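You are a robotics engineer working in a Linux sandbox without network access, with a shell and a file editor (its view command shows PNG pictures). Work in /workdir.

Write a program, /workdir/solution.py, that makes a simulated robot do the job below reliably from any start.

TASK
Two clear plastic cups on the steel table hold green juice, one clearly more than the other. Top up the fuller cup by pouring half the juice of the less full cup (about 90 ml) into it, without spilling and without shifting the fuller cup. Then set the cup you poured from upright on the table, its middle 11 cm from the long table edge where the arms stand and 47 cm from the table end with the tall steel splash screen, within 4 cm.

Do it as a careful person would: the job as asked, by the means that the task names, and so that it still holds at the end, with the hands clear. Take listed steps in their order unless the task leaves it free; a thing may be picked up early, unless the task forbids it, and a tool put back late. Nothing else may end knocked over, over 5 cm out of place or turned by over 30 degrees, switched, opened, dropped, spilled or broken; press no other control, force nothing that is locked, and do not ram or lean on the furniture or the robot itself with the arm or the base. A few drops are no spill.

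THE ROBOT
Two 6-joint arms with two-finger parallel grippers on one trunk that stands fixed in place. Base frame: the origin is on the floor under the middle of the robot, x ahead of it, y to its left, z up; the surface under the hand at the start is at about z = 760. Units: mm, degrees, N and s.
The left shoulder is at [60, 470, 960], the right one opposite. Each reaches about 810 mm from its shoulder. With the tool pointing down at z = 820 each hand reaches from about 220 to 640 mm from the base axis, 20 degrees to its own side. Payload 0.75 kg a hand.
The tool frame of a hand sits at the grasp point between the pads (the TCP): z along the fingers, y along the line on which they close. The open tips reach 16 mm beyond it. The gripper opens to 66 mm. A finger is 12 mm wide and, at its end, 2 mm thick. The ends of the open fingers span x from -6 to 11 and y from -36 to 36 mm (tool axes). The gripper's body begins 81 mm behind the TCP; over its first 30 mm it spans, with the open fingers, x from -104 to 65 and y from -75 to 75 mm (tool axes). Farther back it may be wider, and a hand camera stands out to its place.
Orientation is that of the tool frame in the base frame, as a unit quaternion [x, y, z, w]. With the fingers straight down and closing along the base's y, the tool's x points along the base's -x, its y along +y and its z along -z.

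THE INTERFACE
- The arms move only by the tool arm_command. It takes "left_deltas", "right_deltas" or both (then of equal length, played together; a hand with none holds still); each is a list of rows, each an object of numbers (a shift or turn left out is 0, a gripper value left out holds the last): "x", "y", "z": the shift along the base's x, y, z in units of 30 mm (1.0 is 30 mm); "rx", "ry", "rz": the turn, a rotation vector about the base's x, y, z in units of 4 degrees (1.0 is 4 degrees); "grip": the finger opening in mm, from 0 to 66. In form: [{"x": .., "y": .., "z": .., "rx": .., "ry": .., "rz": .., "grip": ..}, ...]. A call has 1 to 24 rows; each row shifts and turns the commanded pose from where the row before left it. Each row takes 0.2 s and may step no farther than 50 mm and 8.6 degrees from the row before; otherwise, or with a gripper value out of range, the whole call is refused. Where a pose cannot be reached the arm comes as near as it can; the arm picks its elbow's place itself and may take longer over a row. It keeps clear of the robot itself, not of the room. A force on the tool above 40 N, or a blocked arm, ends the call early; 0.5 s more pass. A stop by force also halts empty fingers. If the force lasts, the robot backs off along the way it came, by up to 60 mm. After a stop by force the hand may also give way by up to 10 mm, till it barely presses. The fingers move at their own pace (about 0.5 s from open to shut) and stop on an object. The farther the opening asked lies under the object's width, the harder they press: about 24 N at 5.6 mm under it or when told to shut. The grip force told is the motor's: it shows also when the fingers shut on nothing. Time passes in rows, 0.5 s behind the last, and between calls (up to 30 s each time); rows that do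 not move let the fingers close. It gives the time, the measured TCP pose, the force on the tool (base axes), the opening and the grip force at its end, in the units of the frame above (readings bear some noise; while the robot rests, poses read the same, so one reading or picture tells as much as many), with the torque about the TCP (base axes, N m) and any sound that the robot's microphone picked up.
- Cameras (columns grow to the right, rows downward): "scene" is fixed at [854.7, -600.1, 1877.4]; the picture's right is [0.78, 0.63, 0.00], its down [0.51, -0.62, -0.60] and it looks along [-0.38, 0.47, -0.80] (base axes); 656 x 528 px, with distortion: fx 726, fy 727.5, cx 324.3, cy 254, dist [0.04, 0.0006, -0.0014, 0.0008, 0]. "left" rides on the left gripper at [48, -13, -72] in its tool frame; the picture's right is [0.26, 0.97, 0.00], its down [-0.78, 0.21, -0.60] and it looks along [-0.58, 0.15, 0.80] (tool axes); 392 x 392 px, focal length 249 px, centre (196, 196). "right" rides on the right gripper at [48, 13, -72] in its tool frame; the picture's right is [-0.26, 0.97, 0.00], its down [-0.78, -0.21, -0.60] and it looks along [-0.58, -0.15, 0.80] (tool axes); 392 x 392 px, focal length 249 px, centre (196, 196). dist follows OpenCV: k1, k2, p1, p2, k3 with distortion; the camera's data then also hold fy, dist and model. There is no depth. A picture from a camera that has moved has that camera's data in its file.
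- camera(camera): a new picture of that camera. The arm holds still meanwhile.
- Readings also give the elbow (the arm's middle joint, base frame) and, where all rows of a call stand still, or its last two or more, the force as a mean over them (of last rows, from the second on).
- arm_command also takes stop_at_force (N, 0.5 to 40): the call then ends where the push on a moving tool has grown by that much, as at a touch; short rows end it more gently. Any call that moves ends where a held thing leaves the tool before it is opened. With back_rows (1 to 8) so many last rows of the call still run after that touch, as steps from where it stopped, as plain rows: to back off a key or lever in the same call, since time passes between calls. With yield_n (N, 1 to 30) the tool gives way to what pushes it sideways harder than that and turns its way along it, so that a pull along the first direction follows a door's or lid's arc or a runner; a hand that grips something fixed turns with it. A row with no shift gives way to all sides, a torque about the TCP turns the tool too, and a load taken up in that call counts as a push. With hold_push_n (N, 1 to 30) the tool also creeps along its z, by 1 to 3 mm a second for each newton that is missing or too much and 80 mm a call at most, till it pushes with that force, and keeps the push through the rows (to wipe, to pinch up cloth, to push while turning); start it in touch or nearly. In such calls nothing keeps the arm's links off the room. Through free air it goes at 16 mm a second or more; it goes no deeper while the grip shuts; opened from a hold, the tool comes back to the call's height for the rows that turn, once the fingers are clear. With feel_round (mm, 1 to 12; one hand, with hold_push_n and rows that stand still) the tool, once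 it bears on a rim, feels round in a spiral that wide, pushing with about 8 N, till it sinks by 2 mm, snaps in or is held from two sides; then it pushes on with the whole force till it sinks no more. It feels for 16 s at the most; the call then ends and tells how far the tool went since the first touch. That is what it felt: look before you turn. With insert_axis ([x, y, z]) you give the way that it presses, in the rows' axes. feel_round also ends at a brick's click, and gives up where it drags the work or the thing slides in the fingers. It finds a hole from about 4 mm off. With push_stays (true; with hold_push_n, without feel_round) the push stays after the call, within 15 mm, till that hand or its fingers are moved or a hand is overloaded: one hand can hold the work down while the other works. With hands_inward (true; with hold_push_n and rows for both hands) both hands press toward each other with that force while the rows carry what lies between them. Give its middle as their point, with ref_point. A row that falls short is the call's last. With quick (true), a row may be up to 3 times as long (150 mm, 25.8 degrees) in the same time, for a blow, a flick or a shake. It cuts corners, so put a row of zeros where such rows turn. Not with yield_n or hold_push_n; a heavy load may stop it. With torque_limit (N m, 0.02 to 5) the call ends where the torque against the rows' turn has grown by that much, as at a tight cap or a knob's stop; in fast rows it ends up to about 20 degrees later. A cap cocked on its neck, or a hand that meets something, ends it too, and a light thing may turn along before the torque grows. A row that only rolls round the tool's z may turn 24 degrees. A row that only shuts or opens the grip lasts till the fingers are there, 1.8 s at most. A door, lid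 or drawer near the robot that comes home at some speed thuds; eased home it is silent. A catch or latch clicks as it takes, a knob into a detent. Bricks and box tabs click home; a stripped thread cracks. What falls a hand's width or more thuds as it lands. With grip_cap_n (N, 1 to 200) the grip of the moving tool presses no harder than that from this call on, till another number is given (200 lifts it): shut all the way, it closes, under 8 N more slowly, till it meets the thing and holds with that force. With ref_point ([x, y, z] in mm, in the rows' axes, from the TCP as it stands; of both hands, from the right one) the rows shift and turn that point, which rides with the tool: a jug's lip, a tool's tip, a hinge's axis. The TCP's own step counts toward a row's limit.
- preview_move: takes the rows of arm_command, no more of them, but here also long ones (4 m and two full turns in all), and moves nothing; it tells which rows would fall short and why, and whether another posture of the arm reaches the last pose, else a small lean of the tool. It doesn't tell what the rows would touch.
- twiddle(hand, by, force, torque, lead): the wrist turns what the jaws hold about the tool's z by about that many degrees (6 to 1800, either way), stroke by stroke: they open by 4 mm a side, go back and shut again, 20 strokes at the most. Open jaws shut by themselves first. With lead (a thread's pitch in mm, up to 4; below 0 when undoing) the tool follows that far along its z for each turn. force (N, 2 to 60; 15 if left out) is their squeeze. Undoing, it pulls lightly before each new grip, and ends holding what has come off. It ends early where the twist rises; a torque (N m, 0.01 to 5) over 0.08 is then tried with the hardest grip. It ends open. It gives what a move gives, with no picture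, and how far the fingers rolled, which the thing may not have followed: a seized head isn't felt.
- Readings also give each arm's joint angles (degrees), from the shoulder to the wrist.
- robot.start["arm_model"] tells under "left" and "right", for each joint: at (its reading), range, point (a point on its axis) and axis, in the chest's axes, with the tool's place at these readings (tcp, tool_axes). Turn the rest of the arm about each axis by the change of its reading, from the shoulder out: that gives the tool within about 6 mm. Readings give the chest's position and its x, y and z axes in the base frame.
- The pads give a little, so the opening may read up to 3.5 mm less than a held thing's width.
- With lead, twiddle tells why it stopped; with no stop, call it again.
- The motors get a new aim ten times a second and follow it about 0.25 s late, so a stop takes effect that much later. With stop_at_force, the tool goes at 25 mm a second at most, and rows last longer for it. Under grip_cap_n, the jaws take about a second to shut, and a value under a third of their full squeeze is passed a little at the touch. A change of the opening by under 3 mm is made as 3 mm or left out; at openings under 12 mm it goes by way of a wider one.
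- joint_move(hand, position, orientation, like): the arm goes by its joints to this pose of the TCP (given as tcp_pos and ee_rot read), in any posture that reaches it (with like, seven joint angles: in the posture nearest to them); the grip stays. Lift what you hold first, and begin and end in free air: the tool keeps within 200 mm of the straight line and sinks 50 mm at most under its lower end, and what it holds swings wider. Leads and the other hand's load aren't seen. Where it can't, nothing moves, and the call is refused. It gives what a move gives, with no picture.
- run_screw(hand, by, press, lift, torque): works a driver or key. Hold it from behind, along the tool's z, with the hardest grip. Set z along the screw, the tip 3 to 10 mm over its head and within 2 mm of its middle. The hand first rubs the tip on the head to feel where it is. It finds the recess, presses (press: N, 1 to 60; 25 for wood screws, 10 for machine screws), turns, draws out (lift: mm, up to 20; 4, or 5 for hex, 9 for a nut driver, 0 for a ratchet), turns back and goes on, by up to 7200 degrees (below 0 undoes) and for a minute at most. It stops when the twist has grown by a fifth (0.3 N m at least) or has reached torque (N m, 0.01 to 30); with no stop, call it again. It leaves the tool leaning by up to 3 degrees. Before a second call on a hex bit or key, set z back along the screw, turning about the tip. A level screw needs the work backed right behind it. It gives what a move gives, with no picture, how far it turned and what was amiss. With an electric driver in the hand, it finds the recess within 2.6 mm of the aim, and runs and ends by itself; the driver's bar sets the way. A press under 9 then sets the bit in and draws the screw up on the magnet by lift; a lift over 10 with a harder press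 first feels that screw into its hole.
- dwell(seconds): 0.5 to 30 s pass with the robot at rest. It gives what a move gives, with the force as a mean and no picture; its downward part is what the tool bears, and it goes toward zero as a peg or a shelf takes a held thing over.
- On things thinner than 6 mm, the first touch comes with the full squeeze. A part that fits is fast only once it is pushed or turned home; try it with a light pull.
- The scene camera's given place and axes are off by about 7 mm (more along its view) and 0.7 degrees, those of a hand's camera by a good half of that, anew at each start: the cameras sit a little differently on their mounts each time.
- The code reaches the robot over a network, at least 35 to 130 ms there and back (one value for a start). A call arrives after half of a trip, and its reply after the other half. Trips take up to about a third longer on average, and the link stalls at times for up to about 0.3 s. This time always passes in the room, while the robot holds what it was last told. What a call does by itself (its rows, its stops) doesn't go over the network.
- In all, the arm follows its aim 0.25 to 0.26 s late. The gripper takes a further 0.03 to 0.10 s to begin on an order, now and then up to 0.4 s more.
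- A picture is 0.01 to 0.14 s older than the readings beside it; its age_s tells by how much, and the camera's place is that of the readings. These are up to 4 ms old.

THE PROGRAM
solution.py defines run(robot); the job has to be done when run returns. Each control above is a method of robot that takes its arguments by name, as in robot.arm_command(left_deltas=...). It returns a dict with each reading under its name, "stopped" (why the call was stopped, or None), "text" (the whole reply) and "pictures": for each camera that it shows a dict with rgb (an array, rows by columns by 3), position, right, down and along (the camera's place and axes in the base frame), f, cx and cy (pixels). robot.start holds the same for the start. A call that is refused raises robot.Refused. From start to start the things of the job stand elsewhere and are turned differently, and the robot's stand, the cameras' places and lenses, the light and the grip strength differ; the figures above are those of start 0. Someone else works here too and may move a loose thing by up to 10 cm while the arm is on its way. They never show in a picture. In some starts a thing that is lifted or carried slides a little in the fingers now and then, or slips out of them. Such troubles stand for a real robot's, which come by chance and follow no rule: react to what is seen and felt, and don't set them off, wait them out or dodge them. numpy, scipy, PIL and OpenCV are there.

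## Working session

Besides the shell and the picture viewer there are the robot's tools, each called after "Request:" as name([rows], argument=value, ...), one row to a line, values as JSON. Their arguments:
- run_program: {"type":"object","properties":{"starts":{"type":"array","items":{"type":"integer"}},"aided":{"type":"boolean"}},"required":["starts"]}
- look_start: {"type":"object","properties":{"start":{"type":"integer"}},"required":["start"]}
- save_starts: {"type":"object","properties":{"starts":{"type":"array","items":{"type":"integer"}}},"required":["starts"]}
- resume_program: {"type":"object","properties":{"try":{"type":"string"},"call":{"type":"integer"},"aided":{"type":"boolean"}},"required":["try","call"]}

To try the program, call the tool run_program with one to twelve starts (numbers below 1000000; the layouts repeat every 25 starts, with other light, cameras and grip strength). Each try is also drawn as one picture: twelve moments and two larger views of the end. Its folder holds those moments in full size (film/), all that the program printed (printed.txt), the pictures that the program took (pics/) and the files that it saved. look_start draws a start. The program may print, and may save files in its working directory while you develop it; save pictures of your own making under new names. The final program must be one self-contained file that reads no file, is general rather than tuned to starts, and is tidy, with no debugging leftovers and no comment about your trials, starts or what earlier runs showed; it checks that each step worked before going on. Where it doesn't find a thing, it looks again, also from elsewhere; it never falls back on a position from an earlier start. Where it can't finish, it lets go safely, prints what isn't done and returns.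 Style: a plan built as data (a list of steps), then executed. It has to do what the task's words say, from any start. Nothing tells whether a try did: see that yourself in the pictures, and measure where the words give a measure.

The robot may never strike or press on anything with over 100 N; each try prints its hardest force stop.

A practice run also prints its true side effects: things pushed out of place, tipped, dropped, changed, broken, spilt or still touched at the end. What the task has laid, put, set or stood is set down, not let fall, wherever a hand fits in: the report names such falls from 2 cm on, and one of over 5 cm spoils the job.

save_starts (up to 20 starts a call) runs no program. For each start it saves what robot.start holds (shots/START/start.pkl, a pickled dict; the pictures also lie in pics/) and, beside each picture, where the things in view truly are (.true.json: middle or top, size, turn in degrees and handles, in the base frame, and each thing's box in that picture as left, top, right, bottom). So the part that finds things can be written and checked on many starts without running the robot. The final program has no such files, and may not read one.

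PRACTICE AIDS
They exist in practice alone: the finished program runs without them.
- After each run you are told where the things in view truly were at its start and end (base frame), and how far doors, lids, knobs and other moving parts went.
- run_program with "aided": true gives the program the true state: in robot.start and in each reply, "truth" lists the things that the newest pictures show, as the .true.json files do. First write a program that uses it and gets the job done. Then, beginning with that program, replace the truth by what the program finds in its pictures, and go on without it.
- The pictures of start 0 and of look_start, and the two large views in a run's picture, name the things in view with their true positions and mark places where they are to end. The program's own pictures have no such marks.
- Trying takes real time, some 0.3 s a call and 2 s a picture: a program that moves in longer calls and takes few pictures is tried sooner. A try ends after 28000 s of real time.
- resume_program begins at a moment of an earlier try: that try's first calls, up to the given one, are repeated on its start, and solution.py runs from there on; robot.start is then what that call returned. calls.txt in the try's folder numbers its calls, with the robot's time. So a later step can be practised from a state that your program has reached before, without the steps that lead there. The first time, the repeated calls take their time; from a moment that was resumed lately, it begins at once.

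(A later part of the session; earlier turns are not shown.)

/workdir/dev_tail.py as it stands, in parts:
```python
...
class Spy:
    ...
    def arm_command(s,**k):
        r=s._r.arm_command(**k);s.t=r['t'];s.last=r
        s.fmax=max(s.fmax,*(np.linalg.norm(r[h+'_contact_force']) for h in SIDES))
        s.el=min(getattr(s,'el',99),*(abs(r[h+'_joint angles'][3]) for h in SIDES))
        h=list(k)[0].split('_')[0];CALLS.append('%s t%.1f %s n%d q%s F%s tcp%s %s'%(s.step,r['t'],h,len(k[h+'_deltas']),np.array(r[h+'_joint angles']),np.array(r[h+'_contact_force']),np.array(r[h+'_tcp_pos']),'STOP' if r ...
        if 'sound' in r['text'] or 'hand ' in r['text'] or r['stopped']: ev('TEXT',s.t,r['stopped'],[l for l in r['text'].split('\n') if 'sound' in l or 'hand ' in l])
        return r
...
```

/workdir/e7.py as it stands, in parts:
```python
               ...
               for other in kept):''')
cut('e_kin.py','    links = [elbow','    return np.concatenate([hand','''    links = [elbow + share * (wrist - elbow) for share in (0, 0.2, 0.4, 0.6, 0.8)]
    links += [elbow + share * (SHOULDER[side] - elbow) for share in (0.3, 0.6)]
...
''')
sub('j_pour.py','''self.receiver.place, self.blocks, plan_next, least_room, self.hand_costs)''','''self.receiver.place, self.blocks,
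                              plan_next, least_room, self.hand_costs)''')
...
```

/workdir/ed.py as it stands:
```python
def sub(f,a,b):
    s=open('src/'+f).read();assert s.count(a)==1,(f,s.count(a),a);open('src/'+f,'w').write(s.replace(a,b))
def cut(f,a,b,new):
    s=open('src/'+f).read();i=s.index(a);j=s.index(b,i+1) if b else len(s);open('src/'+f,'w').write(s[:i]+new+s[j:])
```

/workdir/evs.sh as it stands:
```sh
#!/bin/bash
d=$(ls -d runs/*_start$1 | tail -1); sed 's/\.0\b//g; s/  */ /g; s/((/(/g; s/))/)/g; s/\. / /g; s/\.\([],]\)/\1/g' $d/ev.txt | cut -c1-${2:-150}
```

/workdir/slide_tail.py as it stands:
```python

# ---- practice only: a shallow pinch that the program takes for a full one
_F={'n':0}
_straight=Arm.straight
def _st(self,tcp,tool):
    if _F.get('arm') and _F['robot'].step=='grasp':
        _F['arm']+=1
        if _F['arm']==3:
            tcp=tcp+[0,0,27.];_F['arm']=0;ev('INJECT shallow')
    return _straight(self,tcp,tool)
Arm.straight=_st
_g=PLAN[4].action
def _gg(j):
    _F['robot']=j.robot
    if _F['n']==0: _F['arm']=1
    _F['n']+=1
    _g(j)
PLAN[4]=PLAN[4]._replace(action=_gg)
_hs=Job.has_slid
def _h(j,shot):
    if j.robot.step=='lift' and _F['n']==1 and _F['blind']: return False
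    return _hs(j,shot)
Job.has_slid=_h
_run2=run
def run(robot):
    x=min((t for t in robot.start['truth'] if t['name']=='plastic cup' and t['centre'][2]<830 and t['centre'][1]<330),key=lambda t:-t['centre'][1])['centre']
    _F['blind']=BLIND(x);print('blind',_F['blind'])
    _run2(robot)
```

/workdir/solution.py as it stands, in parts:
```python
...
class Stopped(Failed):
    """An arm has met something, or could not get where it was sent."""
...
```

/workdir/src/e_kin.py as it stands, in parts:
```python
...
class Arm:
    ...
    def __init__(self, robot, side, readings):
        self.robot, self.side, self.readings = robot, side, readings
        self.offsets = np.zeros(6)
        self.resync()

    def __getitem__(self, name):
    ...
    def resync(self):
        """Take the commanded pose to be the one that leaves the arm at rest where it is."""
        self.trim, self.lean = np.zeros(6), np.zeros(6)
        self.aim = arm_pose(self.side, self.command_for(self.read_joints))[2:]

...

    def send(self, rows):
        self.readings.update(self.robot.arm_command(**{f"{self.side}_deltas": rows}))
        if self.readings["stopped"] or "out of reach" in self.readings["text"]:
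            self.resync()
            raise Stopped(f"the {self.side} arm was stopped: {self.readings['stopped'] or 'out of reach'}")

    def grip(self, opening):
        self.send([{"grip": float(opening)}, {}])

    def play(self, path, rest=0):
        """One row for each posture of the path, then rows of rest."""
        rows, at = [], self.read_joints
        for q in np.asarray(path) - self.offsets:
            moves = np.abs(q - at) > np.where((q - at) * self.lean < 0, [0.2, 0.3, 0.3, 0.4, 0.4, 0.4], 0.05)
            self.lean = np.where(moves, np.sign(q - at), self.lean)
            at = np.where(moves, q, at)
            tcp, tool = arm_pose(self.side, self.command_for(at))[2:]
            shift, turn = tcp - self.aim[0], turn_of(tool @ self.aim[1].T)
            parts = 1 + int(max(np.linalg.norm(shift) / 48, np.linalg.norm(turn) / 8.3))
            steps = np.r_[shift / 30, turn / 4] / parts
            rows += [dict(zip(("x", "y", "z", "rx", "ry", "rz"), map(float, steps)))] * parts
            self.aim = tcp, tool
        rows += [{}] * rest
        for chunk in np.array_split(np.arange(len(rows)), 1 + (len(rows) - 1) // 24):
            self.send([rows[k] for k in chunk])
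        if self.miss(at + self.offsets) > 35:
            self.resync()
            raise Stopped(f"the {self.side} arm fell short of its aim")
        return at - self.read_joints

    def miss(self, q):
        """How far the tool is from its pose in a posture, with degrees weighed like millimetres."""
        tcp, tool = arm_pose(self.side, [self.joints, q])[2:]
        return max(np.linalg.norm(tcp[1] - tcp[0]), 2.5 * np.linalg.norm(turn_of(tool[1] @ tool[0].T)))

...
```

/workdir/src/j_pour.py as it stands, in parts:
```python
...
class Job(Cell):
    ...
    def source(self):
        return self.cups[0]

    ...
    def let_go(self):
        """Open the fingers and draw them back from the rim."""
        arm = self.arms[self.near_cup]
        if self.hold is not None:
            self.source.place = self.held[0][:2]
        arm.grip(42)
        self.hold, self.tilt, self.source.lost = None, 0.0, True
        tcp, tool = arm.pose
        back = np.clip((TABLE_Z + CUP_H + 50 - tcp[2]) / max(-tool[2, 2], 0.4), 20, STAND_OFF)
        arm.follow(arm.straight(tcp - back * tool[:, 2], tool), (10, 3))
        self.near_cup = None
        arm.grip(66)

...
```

Request:
run_program(starts=[818,809,810,819], aided=true)

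```text
start 818: the program ran to its end; ended at 222 s after 112 calls; force stops 0; side effects: none; picture: runs/027_start818/film.png
truly, at the start (base frame, mm): plastic cup middle [353.0, 48.0, 823.0], turned 113.0 degrees; plastic cup middle [493.0, -133.0, 823.0], turned 68.0 degrees; steel table top [560.0, 0.0, 760.0], turned -90.0 degrees; right juicer latch middle [489.0, 183.0, 890.0], turned to 0.0 degrees (shut 0.0, open 28.0); juicer lid middle [512.0, 267.0, 947.0], turned -90.0 degrees; wiping cloth middle [382.0, -298.0, 777.0], its own corners [[401.0, -363.0, 761.0], [460.0, -290.0, 763.0], [374.0, -202.0, 761.0], [334.0, -320.0, 761.0]], 23% lying open; pulp lump middle [408.0, 251.0, 795.0], turned 160.0 degrees; pulp box middle [406.0, 267.0, 805.0], turned -90.0 degrees; pulp lump middle [405.0, 271.0, 792.0], turned 99.0 degrees; juicer strainer middle [540.0, 261.0, 889.0], turned -90.0 degrees; left juicer latch middle [489.0, 351.0, 890.0], turned to 0.0 degrees (shut 0.0, open 28.0); measuring jug middle [585.0, -363.0, 875.0], turned 69.0 degrees; juicer middle [534.0, 267.0, 835.0], turned -90.0 degrees; plastic cup middle [685.0, -86.0, 914.0], turned 75.0 degrees; plastic cup middle [685.0, -86.0, 884.0], turned 75.0 degrees; plastic cup middle [685.0, -86.0, 853.0], turned 75.0 degrees
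truly, at the end (base frame, mm): plastic cup middle [375.0, 75.0, 823.0], turned 140.0 degrees; plastic cup middle [493.0, -133.0, 823.0], turned 68.0 degrees; steel table top [560.0, 0.0, 760.0], turned -90.0 degrees; juicer lid middle [512.0, 267.0, 947.0], turned -90.0 degrees; right juicer latch middle [489.0, 183.0, 890.0], turned to 0.0 degrees (shut 0.0, open 28.0); pulp lump middle [408.0, 251.0, 795.0], turned 160.0 degrees; left juicer latch middle [489.0, 351.0, 890.0], turned to 0.0 degrees (shut 0.0, open 28.0); pulp box middle [406.0, 267.0, 805.0], turned -90.0 degrees; wiping cloth middle [382.0, -298.0, 777.0], its own corners [[401.0, -363.0, 761.0], [460.0, -290.0, 763.0], [374.0, -202.0, 761.0], [334.0, -320.0, 761.0]], 23% lying open; pulp lump middle [409.0, 250.0, 779.0], turned -39.0 degrees; pulp lump middle [438.0, 249.0, 789.0], turned -108.0 degrees; yellow power lead middle [445.0, 530.0, 1003.0]; juicer strainer middle [540.0, 261.0, 889.0], turned -90.0 degrees; pulp lump middle [436.0, 252.0, 778.0], turned 62.0 degrees; juicer middle [534.0, 267.0, 835.0], turned -90.0 degrees; film roll middle [406.0, -612.0, 1152.0], turned to -0.0 degrees (shut 0.0, open 360.0)
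truly, parts that move: right juicer latch turns from 0 (shut) to 28 (open) degrees: 0 at the start, 0 to 0 on the way, 0 at the end; left juicer latch turns from 0 (shut) to 28 (open) degrees: 0 at the start, 0 to 0 on the way, 0 at the end; juicer speed dial turns from 0 (shut) to 90 (open) degrees: 0 at the start, 0 to 0 on the way, 0 at the end; film roll turns from 0 (shut) to 360 (open) degrees: -0 at the start, -0 to -0 on the way, -0 at the end
blind False
lift: the cup had slid toward the fingertips
poured 87 ml of 169 ml
the cup stands 5 mm from its place

start 809: the program ran to its end; ended at 256 s after 122 calls; force stops 0; side effects: none; picture: runs/027_start809/film.png
truly, at the start (base frame, mm): plastic cup middle [328.0, 99.0, 823.0], turned -1.0 degrees; plastic cup middle [404.0, -51.0, 823.0], turned -178.0 degrees; steel table top [560.0, 50.0, 760.0], turned -90.0 degrees; juicer lid middle [512.0, 317.0, 947.0], turned -90.0 degrees; right juicer latch middle [489.0, 233.0, 890.0], turned to 0.0 degrees (shut 0.0, open 28.0); pulp lump middle [408.0, 301.0, 795.0], turned 160.0 degrees; juicer strainer middle [540.0, 311.0, 889.0], turned -90.0 degrees; left juicer latch middle [489.0, 401.0, 890.0], turned to 0.0 degrees (shut 0.0, open 28.0); pulp box middle [406.0, 317.0, 805.0], turned -90.0 degrees; pulp lump middle [405.0, 321.0, 792.0], turned 99.0 degrees; wiping cloth middle [382.0, -248.0, 777.0], its own corners [[401.0, -313.0, 761.0], [460.0, -240.0, 763.0], [374.0, -152.0, 761.0], [334.0, -270.0, 761.0]], 23% lying open; juicer middle [534.0, 317.0, 835.0], turned -90.0 degrees; yellow power lead middle [445.0, 580.0, 1003.0]; plastic cup middle [685.0, -36.0, 914.0], turned 75.0 degrees; measuring jug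 middle [585.0, -313.0, 875.0], turned 69.0 degrees
truly, at the end (base frame, mm): plastic cup middle [368.0, 115.0, 823.0], turned 15.0 degrees; plastic cup middle [404.0, -51.0, 823.0], turned -178.0 degrees; steel table top [560.0, 50.0, 760.0], turned -90.0 degrees; juicer lid middle [512.0, 317.0, 947.0], turned -90.0 degrees; right juicer latch middle [489.0, 233.0, 890.0], turned to 0.0 degrees (shut 0.0, open 28.0); pulp lump middle [408.0, 301.0, 795.0], turned 160.0 degrees; pulp lump middle [405.0, 321.0, 792.0], turned 99.0 degrees; wiping cloth middle [382.0, -248.0, 777.0], its own corners [[401.0, -313.0, 761.0], [460.0, -240.0, 763.0], [374.0, -152.0, 761.0], [334.0, -270.0, 761.0]], 23% lying open; pulp box middle [406.0, 317.0, 805.0], turned -90.0 degrees; left juicer latch middle [489.0, 401.0, 890.0], turned to 0.0 degrees (shut 0.0, open 28.0); film roll middle [406.0, -562.0, 1152.0], turned to -0.0 degrees (shut 0.0, open 360.0); juicer strainer middle [540.0, 311.0, 889.0], turned -90.0 degrees; cup sealer middle [402.0, -557.0, 970.0], turned -90.0 degrees; juicer middle [534.0, 317.0, 835.0], turned -90.0 degrees; yellow power lead middle [445.0, 580.0, 1003.0]; measuring jug middle [585.0, -313.0, 875.0], turned 69.0 degrees
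truly, parts that move: right juicer latch turns from 0 (shut) to 28 (open) degrees: 0 at the start, 0 to 0 on the way, 0 at the end; left juicer latch turns from 0 (shut) to 28 (open) degrees: 0 at the start, 0 to 0 on the way, 0 at the end; juicer speed dial turns from 0 (shut) to 90 (open) degrees: 0 at the start, 0 to 0 on the way, 0 at the end; film roll turns from 0 (shut) to 360 (open) degrees: -0 at the start, -0 to -0 on the way, -0 at the end; tool drawer slides from 0 (shut) to 340 (open) mm: 0 at the start, 0 to 0 on the way, 0 at the end
blind False
lift: the right arm was stopped: out of reach
lift: the right arm fell short of its aim
poured 84 ml of 169 ml
the cup stands 1 mm from its place

start 810: the program ran to its end; ended at 229 s after 114 calls; force stops 0; side effects: none; picture: runs/027_start810/film.png
truly, at the start (base frame, mm): plastic cup middle [408.0, 51.0, 823.0], turned -139.0 degrees; plastic cup middle [477.0, -117.0, 823.0], turned -107.0 degrees; steel table top [560.0, 0.0, 760.0], turned -90.0 degrees; right juicer latch middle [489.0, 183.0, 890.0], turned to 0.0 degrees (shut 0.0, open 28.0); juicer lid middle [512.0, 267.0, 947.0], turned -90.0 degrees; pulp lump middle [408.0, 250.0, 795.0], turned 160.0 degrees; pulp box middle [407.0, 267.0, 805.0], turned -90.0 degrees; pulp lump middle [405.0, 271.0, 792.0], turned 99.0 degrees; juicer strainer middle [540.0, 261.0, 889.0], turned -90.0 degrees; left juicer latch middle [489.0, 351.0, 890.0], turned to 0.0 degrees (shut 0.0, open 28.0); wiping cloth middle [382.0, -298.0, 777.0], its own corners [[401.0, -363.0, 761.0], [460.0, -290.0, 763.0], [374.0, -202.0, 761.0], [334.0, -320.0, 761.0]], 23% lying open; juicer middle [534.0, 267.0, 835.0], turned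 -90.0 degrees
truly, at the end (base frame, mm): plastic cup middle [368.0, 66.0, 823.0], turned -75.0 degrees; plastic cup middle [477.0, -117.0, 823.0], turned -107.0 degrees; steel table top [560.0, 0.0, 760.0], turned -90.0 degrees; juicer lid middle [512.0, 267.0, 947.0], turned -90.0 degrees; right juicer latch middle [489.0, 183.0, 890.0], turned to 0.0 degrees (shut 0.0, open 28.0); pulp lump middle [408.0, 250.0, 795.0], turned 160.0 degrees; left juicer latch middle [489.0, 351.0, 890.0], turned to 0.0 degrees (shut 0.0, open 28.0); pulp lump middle [405.0, 271.0, 792.0], turned 99.0 degrees; pulp box middle [407.0, 267.0, 805.0], turned -90.0 degrees; pulp lump middle [409.0, 250.0, 779.0], turned -39.0 degrees; pulp lump middle [408.0, 279.0, 780.0], turned -89.0 degrees; wiping cloth middle [382.0, -298.0, 777.0], its own corners [[401.0, -363.0, 761.0], [460.0, -290.0, 763.0], [374.0, -202.0, 761.0], [334.0, -320.0, 761.0]], 23% lying open; pulp lump middle [437.0, 279.0, 797.0], turned -149.0 degrees; pulp lump middle [438.0, 249.0, 789.0], turned -108.0 degrees; yellow power lead middle [445.0, 530.0, 1003.0]; juicer strainer middle [540.0, 261.0, 889.0], turned -90.0 degrees
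truly, parts that move: right juicer latch turns from 0 (shut) to 28 (open) degrees: 0 at the start, 0 to 0 on the way, 0 at the end; left juicer latch turns from 0 (shut) to 28 (open) degrees: 0 at the start, 0 to 0 on the way, 0 at the end; juicer speed dial turns from 0 (shut) to 90 (open) degrees: 0 at the start, 0 to 0 on the way, 0 at the end; film roll turns from 0 (shut) to 360 (open) degrees: -0 at the start, -0 to -0 on the way, -0 at the end; tool drawer slides from 0 (shut) to 340 (open) mm: 0 at the start, 0 to 0 on the way, 0 at the end
blind True
pour: the cup had slid toward the fingertips
poured 86 ml of 169 ml
the cup stands 4 mm from its place

start 819: the program ran to its end; ended at 208 s after 113 calls; force stops 0; side effects: none; picture: runs/027_start819/film.png
truly, at the start (base frame, mm): plastic cup middle [480.0, 100.0, 823.0], turned 163.0 degrees; plastic cup middle [469.0, -99.0, 823.0], turned -70.0 degrees; steel table top [560.0, 0.0, 760.0], turned -90.0 degrees; juicer lid middle [512.0, 267.0, 947.0], turned -90.0 degrees; right juicer latch middle [489.0, 183.0, 890.0], turned to 0.0 degrees (shut 0.0, open 28.0); juicer strainer middle [540.0, 261.0, 889.0], turned -90.0 degrees; pulp lump middle [408.0, 251.0, 795.0], turned 160.0 degrees; left juicer latch middle [489.0, 351.0, 890.0], turned to 0.0 degrees (shut 0.0, open 28.0); pulp box middle [406.0, 267.0, 805.0], turned -90.0 degrees; juicer middle [534.0, 267.0, 835.0], turned -90.0 degrees; yellow power lead middle [445.0, 530.0, 1003.0]; wiping cloth middle [382.0, -298.0, 777.0], its own corners [[401.0, -363.0, 761.0], [460.0, -290.0, 763.0], [374.0, -202.0, 761.0], [334.0, -320.0, 761.0]], 23% lying open; plastic cup middle [541.0, 404.0, 823.0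], turned 110.0 degrees; juicer speed dial middle [633.0, 323.0, 830.0], turned to 0.0 degrees (shut 0.0, open 90.0)
truly, at the end (base frame, mm): plastic cup middle [366.0, 71.0, 823.0], turned 131.0 degrees; plastic cup middle [469.0, -99.0, 823.0], turned -70.0 degrees; steel table top [560.0, 0.0, 760.0], turned -90.0 degrees; juicer lid middle [512.0, 267.0, 947.0], turned -90.0 degrees; right juicer latch middle [489.0, 183.0, 890.0], turned to 0.0 degrees (shut 0.0, open 28.0); pulp lump middle [408.0, 251.0, 795.0], turned 160.0 degrees; pulp lump middle [405.0, 271.0, 792.0], turned 99.0 degrees; left juicer latch middle [489.0, 351.0, 890.0], turned to 0.0 degrees (shut 0.0, open 28.0); pulp box middle [406.0, 267.0, 805.0], turned -90.0 degrees; wiping cloth middle [382.0, -298.0, 777.0], its own corners [[401.0, -363.0, 761.0], [460.0, -290.0, 763.0], [374.0, -202.0, 761.0], [334.0, -320.0, 761.0]], 23% lying open; pulp lump middle [409.0, 250.0, 779.0], turned -39.0 degrees; juicer strainer middle [540.0, 261.0, 889.0], turned -90.0 degrees; yellow power lead middle [445.0, 530.0, 1003.0]; juicer middle [534.0, 267.0, 835.0], turned -90.0 degrees; film roll middle [406.0, -612.0, 1152.0], turned to -0.0 degrees (shut 0.0, open 360.0); cup sealer middle [402.0, -607.0, 970.0], turned -90.0 degrees
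truly, parts that move: right juicer latch turns from 0 (shut) to 28 (open) degrees: 0 at the start, 0 to 0 on the way, 0 at the end; left juicer latch turns from 0 (shut) to 28 (open) degrees: 0 at the start, 0 to 0 on the way, 0 at the end; juicer speed dial turns from 0 (shut) to 90 (open) degrees: 0 at the start, 0 to 0 on the way, 0 at the end; film roll turns from 0 (shut) to 360 (open) degrees: -0 at the start, -0 to -0 on the way, -0 at the end
blind False
lift: the cup had slid toward the fingertips
poured 82 ml of 168 ml
the cup stands 2 mm from its place
```

```bash
cd /workdir; ./evs.sh 809 260 | sed -n '/STEP lift/,/STEP grasp/p' | grep -v "scan\| low" | head -24; grep -A1 "^lift" runs/027_start809/cl.txt | grep -v "^--" | head -44 | cut -c1-130; cat runs/027_*/ev.txt | grep "bite lost" | awk '{print $3}' | tr '\n' ' '
```

```text
STEP lift t66
 shot 9 left t72 [([334, 110, 825], 4), ([404, -51, 823], 0)]
 held [328.6 104.5 851.1] tilt 6 ([ 6 , 7.7, -26.8]), 'a28 d5.3 L52.2 q0.90') gap 6.1 poured 0
 bite lost 24
 shot 10 left t72 [([333, 110, 825], 5), ([404, -51, 823], 0)]
 held [328.8 111.7 824.5] tilt 4.8 ([-0 , -0.4, 0 ]), 'a0 d0.4 L52.3 q0.88') gap 6.1 poured 0
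 bite lost 24
 shot 11 left t75 [([327, 116, 839], 2), ([404, -51, 823], 0)]
 held [324.8 116.2 840.8] tilt 0.1 ([-0.3, -0.3, -2.7]), 'a2 d2.7 L52.4 q0.86') gap 6.1 poured 0
 bite lost 25
TEXT 84.3 None ["right hand out of reach, approached as far as the arm can: row 1 (row 1: the arm can't take that pose from this posture; short by 0 mm and 3 degrees)"]
FAILED the right arm was stopped: out of reach
 shot 12 left t98 [([332, 117, 823], 0), ([404, -51, 823], 0)]
 held [335.7 64.7 850.4] tilt 0.2 None gap 42 poured 0
 shot 13 left t106 [([332, 117, 823], 0), ([404, -51, 823], 0)]
 held [335.6 65.2 853 ] tilt 0.3 None gap 42 poured 0
STEP reach t119
 shot 14 right t127 [([333, 118, 823], 0), ([404, -51, 823], 0)]
 shot 15 left t140 [([333, 118, 823], 0), ([404, -51, 823], 0)]
 ok cpu7.1 ('left', (-30), 'pitch 42')
STEP grasp t140
STEP lift t150
 shot 17 right t158 [([327, 117, 851], 4), ([404, -51, 823], 0)]
 held [333.6 116.6 854.5] tilt 6.1 ([-5.2, 1.9, -3.9]), 'a6 d2.9 L52.2 q0.64') gap 8.1 poured 0
lift t66.8 right n1 q[ 73.1  39.1   0.   73.7 -29.4  29.2  31.6] F[-0.5 -3.  -9.2] tcp[291.9 128.5 893.3] 
   short [ 0.1 -0.3 -0.1  0.1  0.3 -0.3] miss 4 trim [-0.1 -0.5  0.4  0.  -0.6 -0.1]
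lift t71.8 left n22 q[ 26.8 -20.4   0.  134.1  27.3  49.3 -80.5] F[11.2 -5.1  2.9] tcp[288.2 276.5 965.7] 
   short [-0.1  0.1 -0.  -0.1  0.4 -0.2] miss 1 trim [ 0.1 -0.5 -0.1 -0.   0.   0.1]
lift t74.9 right n6 q[ 75.1  41.3   0.   65.5 -29.2  39.1  28.2] F[ -4.2 -23.2  -2.1] tcp[285.7 139.  909.7] 
   short [-0.1 -0.1 -0.1  0.1 -0.  -0.3] miss 2 trim [-0.  -0.7  0.3  0.2 -0.4 -0.3]
lift t76.6 right n3 q[ 75.8  42.3   0.   64.4 -32.2  40.7  29.3] F[ -3.5 -19.9  -1.5] tcp[286.  139.6 906.4] 
   short [-0.2  0.1  0.1  0.3 -0.2 -0.4] miss 2 trim [-0.2 -0.8  0.2  0.2 -0.4 -0.6]
lift t77.6 right n2 q[ 75.6  42.6   0.   65.  -32.2  39.9  29.3] F[-0.7  2.2  4.7] tcp[287.4 138.6 900.5] 
   short [-0.   0.1 -0.2  0.   0.1  0. ] miss 1 trim [-0.3 -0.8  0.3  0.5 -0.6 -1. ]
lift t78.3 right n1 q[ 75.5  42.6   0.   65.1 -32.2  39.6  29.3] F[-0.6  3.   5.4] tcp[287.3 139.2 900.1] 
   short [ 0.1  0.3 -0.1 -0.3  0.   0.4] miss 2 trim [-0.3 -0.7  0.1  0.5 -0.5 -1. ]
lift t79.3 right n2 q[ 75.5  42.7   0.   65.3 -32.8  38.8  30. ] F[-2.7 -3.2  6.4] tcp[287.6 140.8 899.4] 
   short [ 0.   0.4 -0.1  0.1  0.5 -0. ] miss 5 trim [-0.2 -0.5  0.   0.3 -0.5 -0.7]
lift t80.3 right n2 q[ 76.   42.9   0.   65.4 -33.8  38.6  30.9] F[-5.3 -7.2  9.8] tcp[284.5 142.3 897.8] 
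   short [-0.5  0.4 -0.   0.8  0.2 -0.6] miss 7 trim [-0.2 -0.1 -0.   0.4 -0.  -0.7]
lift t81.5 right n3 q[ 75.7  43.3   0.   65.5 -33.   38.5  30.5] F[ -6.1 -12.9   8.5] tcp[285.3 141.  891.9] 
   short [-0.1  0.3  0.  -0.3  0.1  0.4] miss 4 trim [-0.7  0.3 -0.1  1.1  0.1 -1.2]
lift t82.5 right n2 q[ 75.7  43.4   0.   65.5 -33.5  38.2  30.9] F[-5.2 -4.2 12.7] tcp[286.3 141.3 891.7] 
   short [-0.1  0.4  0.2 -0.   0.1  0.1] miss 6 trim [-0.8  0.5 -0.   0.9  0.2 -0.9]
lift t84.3 right n2 q[ 75.7  43.4   0.   65.5 -33.4  38.3  30.8] F[-1.1 -6.4 -1.8] tcp[285.8 141.4 891.9] 
lift t86.0 right n6 q[ 74.7  42.4   0.   67.6 -32.6  37.7  29.3] F[ 0.8  2.5 -8.4] tcp[292.8 131.1 888.3] 
lift t87.8 right n6 q[ 74.6  38.6   0.   65.3 -30.1  41.   26. ] F[-0.2 -1.  -8.1] tcp[294.2 133.4 938.9] 
   short [ 0.1  0.9  1.2 -0.4 -0.4  0.5] miss 18 trim [0. 0. 0. 0. 0. 0.]
lift t88.6 right n1 q[ 74.7  38.8   0.   66.7 -30.3  40.9  27. ] F[1.6 1.4 4.5] tcp[291.5 128.7 926.9] 
   short [ 0.   0.7 -0.2  0.2  0.1 -0.5] miss 6 trim [ 0.1  0.7  0.7 -0.3 -0.3  0.5]
lift t89.3 right n1 q[ 74.8  39.3   0.   67.1 -30.2  40.9  26.4] F[-0.7 -2.6  3.8] tcp[291.2 127.2 918.7] 
   short [-0.1  0.2 -0.4 -0.1  0.   0.1] miss 4 trim [ 0.1  1.3  0.5 -0.1 -0.2  0. ]
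lift t90.1 right n1 q[ 74.8  39.8   0.   65.8 -30.   41.3  26. ] F[ -5.  -20.7  -0.1] tcp[292.1 130.5 920.8] 
   short [ 0.  -0.3  0.7 -0.2 -0.4  0.4] miss 1 trim [ 0.   1.5  0.2 -0.2 -0.2  0.1]
lift t91.8 right n6 q[ 73.   32.    0.   80.3 -33.5  34.4  29.9] F[ 5.9 21.1 -2. ] tcp[296.2  89.  919.2] 
   short [ 0.3 -0.3  0.2 -0.3  0.4  0.3] miss 3 trim [ 0.   1.2  0.8 -0.4 -0.6  0.5]
lift t95.1 left n13 q[ 58.8 -25.8   0.  135.6 -13.3  52.3   0.3] F[1.4 0.  8.2] tcp[230.  259.3 968.7] 
lift t98.2 left n13 q[ 90.5 -10.6   0.  136.3 -53.6  45.9  80.2] F[-0.2  1.3  3.6] tcp[172.5 159.  940.7] 
   short [-0.2 -0.1  0.2  0.1 -0.3  0.5] miss 2 trim [ 0.1 -0.4 -0.2 -0.1  0.4 -0.1]
lift t103.1 left n13 q[ 61.9 -23.4   0.  133.2 -12.6  51.2   0.7] F[-1.8 -1.  -8.2] tcp[223.6 235.2 972.2] 
lift t106.1 left n12 q[ 35.6 -16.1   0.  130.2  24.8  45.1 -71.6] F[-5.3  6.  -1.4] tcp[289.6 233.2 967.5] 
   short [-0.   0.5 -0.3  0.1  0.2 -0.6] miss 2 trim [-0.1 -0.5  0.  -0.1  0.1  0.4]
lift t109.4 right n5 q[ 73.2  32.2   0.   82.5 -36.4  32.2  33.1] F[0.8 3.5 5.4] tcp[293.8  86.7 908.2] 
   short [ 0.   0.8 -0.9  0.6  0.5 -0.4] miss 4 trim [ 0.2  0.9  0.9 -0.6 -0.2  0.7]
lift t110.5 right n3 q[ 73.4  33.4   0.   81.3 -36.2  32.5  33.1] F[ -4.  -16.9   2.6] tcp[293.4  91.2 903.4] 
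   short [-0.1 -0.   0.6 -0.2 -0.3  0.2] miss 4 trim [ 0.3  1.6  0.2 -0.1  0.2  0.4]
lift t111.5 right n2 q[ 73.5  33.4   0.   82.7 -37.7  31.6  34.3] F[1.6 8.9 8.2] tcp[291.7  87.9 896.5] 
   short [-0.1  0.2 -0.7  0.9  0.3 -0.5] miss 2 trim [ 0.1  1.6  0.7 -0.3 -0.   0.6]
24 24 25 3 1 1 2 2 3 24 30 28 0 1 -2 0 1 0 24 24 4 2 3 4 4 3 23 25 27 2 2 -1 2 3 3 
```

```bash
cd /workdir; python - <<'E'
from ed import *
f='e_kin.py'
sub(f,'''        self.offsets = np.zeros(6)
        self.resync()
''','''        self.offsets, self.trim, self.lean = np.zeros((3, 6))
        self.resync()
''')
sub(f,'''        self.trim, self.lean = np.zeros(6), np.zeros(6)
        self.aim = arm_pose''','''        self.aim = arm_pose''')
cut(f,'    def send(self','    def grip(','''    def send(self, rows):
        """Gives whether all the rows were run: one that is out of reach ends the call."""
        self.readings.update(self.robot.arm_command(**{f"{self.side}_deltas": rows}))
        if self.readings["stopped"]:
            self.trim, self.lean = np.zeros((2, 6))
            self.resync()
            raise Stopped(f"the {self.side} arm was stopped: {self.readings['stopped']}")
        if "out of reach" in self.readings["text"]:
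            self.resync()
            return False
        return True

''')
sub(f,'''            self.send([rows[k] for k in chunk])
        if self.miss(at + self.offsets) > 35:
            self.resync()
            raise Stopped(f"the {self.side} arm fell short of its aim")
        return at - self.read_joints
''','''            if not self.send([rows[k] for k in chunk]):
                break
        short = at - self.read_joints
        if np.abs(short).max() > 5:
            self.resync()
        if self.miss(at + self.offsets) > 45:
            raise Stopped(f"the {self.side} arm fell short of its aim")
        return short
''')
f='j_pour.py'
sub(f,'''        arm.grip(42)
        self.hold, self.tilt, self.source.lost = None, 0.0, True
''','''        self.hold, self.tilt, self.source.lost = None, 0.0, True
        arm.grip(42)
''')
E
(cat src/*.py dev_tail.py; echo "BLIND=lambda x:round(x[0]) in (354,408,382)"; cat slide_tail.py) > solution.py; python -c "import solution"
```

```text
(no output)
```

Request:
run_program(starts=[809,810,820], aided=true)

```text
start 809: the program ran to its end; ended at 223 s after 111 calls; force stops 0; side effects: none; picture: runs/028_start809/film.png
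truly, at the start (base frame, mm): plastic cup middle [328.0, 99.0, 823.0], turned -1.0 degrees; plastic cup middle [404.0, -51.0, 823.0], turned -178.0 degrees; steel table top [560.0, 50.0, 760.0], turned -90.0 degrees; juicer lid middle [512.0, 317.0, 947.0], turned -90.0 degrees; right juicer latch middle [489.0, 233.0, 890.0], turned to 0.0 degrees (shut 0.0, open 28.0); pulp lump middle [408.0, 301.0, 795.0], turned 160.0 degrees; juicer strainer middle [540.0, 311.0, 889.0], turned -90.0 degrees; left juicer latch middle [489.0, 401.0, 890.0], turned to 0.0 degrees (shut 0.0, open 28.0); pulp box middle [406.0, 317.0, 805.0], turned -90.0 degrees; pulp lump middle [405.0, 321.0, 792.0], turned 99.0 degrees; wiping cloth middle [382.0, -248.0, 777.0], its own corners [[401.0, -313.0, 761.0], [460.0, -240.0, 763.0], [374.0, -152.0, 761.0], [334.0, -270.0, 761.0]], 23% lying open; juicer middle [534.0, 317.0, 835.0], turned -90.0 degrees; yellow power lead middle [445.0, 580.0, 1003.0]; plastic cup middle [685.0, -36.0, 914.0], turned 75.0 degrees; measuring jug middle [585.0, -313.0, 875.0], turned 69.0 degrees
truly, at the end (base frame, mm): plastic cup middle [366.0, 117.0, 823.0], turned 49.0 degrees; plastic cup middle [404.0, -51.0, 823.0], turned -178.0 degrees; steel table top [560.0, 50.0, 760.0], turned -90.0 degrees; juicer lid middle [512.0, 317.0, 947.0], turned -90.0 degrees; right juicer latch middle [489.0, 233.0, 890.0], turned to 0.0 degrees (shut 0.0, open 28.0); wiping cloth middle [382.0, -248.0, 777.0], its own corners [[401.0, -313.0, 761.0], [460.0, -240.0, 763.0], [374.0, -152.0, 761.0], [334.0, -270.0, 761.0]], 23% lying open; pulp lump middle [408.0, 301.0, 795.0], turned 160.0 degrees; pulp lump middle [405.0, 321.0, 792.0], turned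 99.0 degrees; pulp box middle [406.0, 317.0, 805.0], turned -90.0 degrees; pulp lump middle [409.0, 300.0, 779.0], turned -39.0 degrees; left juicer latch middle [489.0, 401.0, 890.0], turned to 0.0 degrees (shut 0.0, open 28.0); film roll middle [406.0, -562.0, 1152.0], turned to -0.0 degrees (shut 0.0, open 360.0); pulp lump middle [408.0, 329.0, 780.0], turned -89.0 degrees; pulp lump middle [437.0, 329.0, 797.0], turned -149.0 degrees; pulp lump middle [438.0, 299.0, 789.0], turned -108.0 degrees; juicer strainer middle [540.0, 311.0, 889.0], turned -90.0 degrees
truly, parts that move: right juicer latch turns from 0 (shut) to 28 (open) degrees: 0 at the start, 0 to 0 on the way, 0 at the end; left juicer latch turns from 0 (shut) to 28 (open) degrees: 0 at the start, 0 to 0 on the way, 0 at the end; juicer speed dial turns from 0 (shut) to 90 (open) degrees: 0 at the start, 0 to 0 on the way, 0 at the end; film roll turns from 0 (shut) to 360 (open) degrees: -0 at the start, -0 to -0 on the way, -0 at the end
blind False
lift: the cup had slid toward the fingertips
poured 84 ml of 171 ml
the cup stands 4 mm from its place

start 810: the program ran to its end; ended at 241 s after 121 calls; force stops 0; side effects: none; picture: runs/028_start810/film.png
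truly, at the start (base frame, mm): plastic cup middle [408.0, 51.0, 823.0], turned -139.0 degrees; plastic cup middle [477.0, -117.0, 823.0], turned -107.0 degrees; steel table top [560.0, 0.0, 760.0], turned -90.0 degrees; right juicer latch middle [489.0, 183.0, 890.0], turned to 0.0 degrees (shut 0.0, open 28.0); juicer lid middle [512.0, 267.0, 947.0], turned -90.0 degrees; pulp lump middle [408.0, 250.0, 795.0], turned 160.0 degrees; pulp box middle [407.0, 267.0, 805.0], turned -90.0 degrees; pulp lump middle [405.0, 271.0, 792.0], turned 99.0 degrees; juicer strainer middle [540.0, 261.0, 889.0], turned -90.0 degrees; left juicer latch middle [489.0, 351.0, 890.0], turned to 0.0 degrees (shut 0.0, open 28.0); wiping cloth middle [382.0, -298.0, 777.0], its own corners [[401.0, -363.0, 761.0], [460.0, -290.0, 763.0], [374.0, -202.0, 761.0], [334.0, -320.0, 761.0]], 23% lying open; juicer middle [534.0, 267.0, 835.0], turned -90.0 degrees
truly, at the end (base frame, mm): plastic cup middle [364.0, 69.0, 823.0], turned -100.0 degrees; plastic cup middle [477.0, -117.0, 823.0], turned -107.0 degrees; steel table top [560.0, 0.0, 760.0], turned -90.0 degrees; juicer lid middle [512.0, 267.0, 947.0], turned -90.0 degrees; right juicer latch middle [489.0, 183.0, 890.0], turned to 0.0 degrees (shut 0.0, open 28.0); left juicer latch middle [489.0, 351.0, 890.0], turned to 0.0 degrees (shut 0.0, open 28.0); pulp lump middle [408.0, 250.0, 795.0], turned 160.0 degrees; pulp box middle [407.0, 267.0, 805.0], turned -90.0 degrees; wiping cloth middle [382.0, -298.0, 777.0], its own corners [[401.0, -363.0, 761.0], [460.0, -290.0, 763.0], [374.0, -202.0, 761.0], [334.0, -320.0, 761.0]], 23% lying open; pulp lump middle [409.0, 250.0, 779.0], turned -39.0 degrees; pulp lump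 middle [438.0, 249.0, 789.0], turned -108.0 degrees; yellow power lead middle [445.0, 530.0, 1003.0]; juicer strainer middle [540.0, 261.0, 889.0], turned -90.0 degrees; pulp lump middle [436.0, 251.0, 778.0], turned 62.0 degrees; juicer middle [534.0, 267.0, 835.0], turned -90.0 degrees; film roll middle [406.0, -612.0, 1152.0], turned to -0.0 degrees (shut 0.0, open 360.0)
truly, parts that move: right juicer latch turns from 0 (shut) to 28 (open) degrees: 0 at the start, 0 to 0 on the way, 0 at the end; left juicer latch turns from 0 (shut) to 28 (open) degrees: 0 at the start, 0 to 0 on the way, 0 at the end; juicer speed dial turns from 0 (shut) to 90 (open) degrees: 0 at the start, 0 to 0 on the way, 0 at the end; film roll turns from 0 (shut) to 360 (open) degrees: -0 at the start, -0 to -0 on the way, -0 at the end; sealer drawer slides from 0 (shut) to 125 (open) mm: 0 at the start, 0 to 0 on the way, 0 at the end
blind True
carry: the right hand presses on something
poured 87 ml of 173 ml
the cup stands 4 mm from its place

start 820: the program ran to its end; ended at 230 s after 113 calls; force stops 0; side effects: none; picture: runs/028_start820/film.png
truly, at the start (base frame, mm): plastic cup middle [316.0, 108.0, 823.0], turned 24.0 degrees; plastic cup middle [403.0, -52.0, 823.0], turned 14.0 degrees; steel table top [560.0, 50.0, 760.0], turned -90.0 degrees; right juicer latch middle [489.0, 233.0, 890.0], turned to 0.0 degrees (shut 0.0, open 28.0); juicer lid middle [512.0, 317.0, 947.0], turned -90.0 degrees; pulp lump middle [408.0, 301.0, 795.0], turned 160.0 degrees; juicer strainer middle [540.0, 311.0, 889.0], turned -90.0 degrees; pulp box middle [406.0, 317.0, 805.0], turned -90.0 degrees; pulp lump middle [405.0, 321.0, 792.0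], turned 99.0 degrees; left juicer latch middle [489.0, 401.0, 890.0], turned to 0.0 degrees (shut 0.0, open 28.0); wiping cloth middle [382.0, -248.0, 777.0], its own corners [[401.0, -313.0, 761.0], [460.0, -240.0, 763.0], [374.0, -152.0, 761.0], [334.0, -270.0, 761.0]], 23% lying open; juicer middle [534.0, 317.0, 835.0], turned -90.0 degrees; yellow power lead middle [445.0, 580.0, 1003.0]; plastic cup middle [541.0, 454.0, 823.0], turned 110.0 degrees; plastic cup middle [685.0, -36.0, 914.0], turned 75.0 degrees; measuring jug middle [585.0, -313.0, 875.0], turned 69.0 degrees
truly, at the end (base frame, mm): plastic cup middle [368.0, 114.0, 823.0], turned -12.0 degrees; plastic cup middle [403.0, -52.0, 823.0], turned 14.0 degrees; steel table top [560.0, 50.0, 760.0], turned -90.0 degrees; juicer lid middle [512.0, 317.0, 947.0], turned -90.0 degrees; right juicer latch middle [489.0, 233.0, 890.0], turned to 0.0 degrees (shut 0.0, open 28.0); pulp lump middle [408.0, 301.0, 795.0], turned 160.0 degrees; wiping cloth middle [382.0, -248.0, 777.0], its own corners [[401.0, -313.0, 761.0], [460.0, -240.0, 763.0], [374.0, -152.0, 761.0], [334.0, -270.0, 761.0]], 23% lying open; pulp lump middle [405.0, 321.0, 792.0], turned 99.0 degrees; pulp box middle [406.0, 317.0, 805.0], turned -90.0 degrees; pulp lump middle [409.0, 300.0, 779.0], turned -39.0 degrees; left juicer latch middle [489.0, 401.0, 890.0], turned to 0.0 degrees (shut 0.0, open 28.0); film roll middle [406.0, -562.0, 1152.0], turned to -0.0 degrees (shut 0.0, open 360.0); pulp lump middle [408.0, 329.0, 780.0], turned -89.0 degrees; pulp lump middle [437.0, 329.0, 797.0], turned -149.0 degrees; pulp lump middle [438.0, 299.0, 789.0], turned -108.0 degrees; juicer strainer middle [540.0, 311.0, 889.0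], turned -90.0 degrees
truly, parts that move: right juicer latch turns from 0 (shut) to 28 (open) degrees: 0 at the start, 0 to 0 on the way, 0 at the end; left juicer latch turns from 0 (shut) to 28 (open) degrees: 0 at the start, 0 to 0 on the way, 0 at the end; juicer speed dial turns from 0 (shut) to 90 (open) degrees: 0 at the start, 0 to 0 on the way, 0 at the end; film roll turns from 0 (shut) to 360 (open) degrees: -0 at the start, -0 to -0 on the way, -0 at the end; tool drawer slides from 0 (shut) to 340 (open) mm: 0 at the start, 0 to 0 on the way, 0 at the end
blind False
lift: the cup had slid toward the fingertips
poured 86 ml of 173 ml
the cup stands 4 mm from its place
```

```bash
cd /workdir; grep TEXT runs/028_*/ev.txt | cut -c1-250; cat runs/028_*/cl.txt | grep "miss" | sed 's/.*miss \([0-9]*\).*/\1/' | sort -n | tail -12 | tr '\n' ' '; echo; grep -h "FAILED\|fmax" runs/028_*/ev.txt; cat src/*.py > solution.py; cp -r src src_v15; awk 'length>120' solution.py; md5sum solution.py
```

```text
runs/028_start809/ev.txt:TEXT 209.0 None ["right hand out of reach, approached as far as the arm can: row 1 (row 1: the arm can't take that pose from this posture; short by 0.0 mm and 3.0 degrees)"]
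10 10 10 10 10 10 13 13 13 14 14 23 
FAILED the cup had slid toward the fingertips
fmax 23 el 49
FAILED the right hand presses on something
fmax 30 el 61
FAILED the cup had slid toward the fingertips
fmax 25 el 55
80772af2aaa5586ff7afa64ebd1b6b06  solution.py
```

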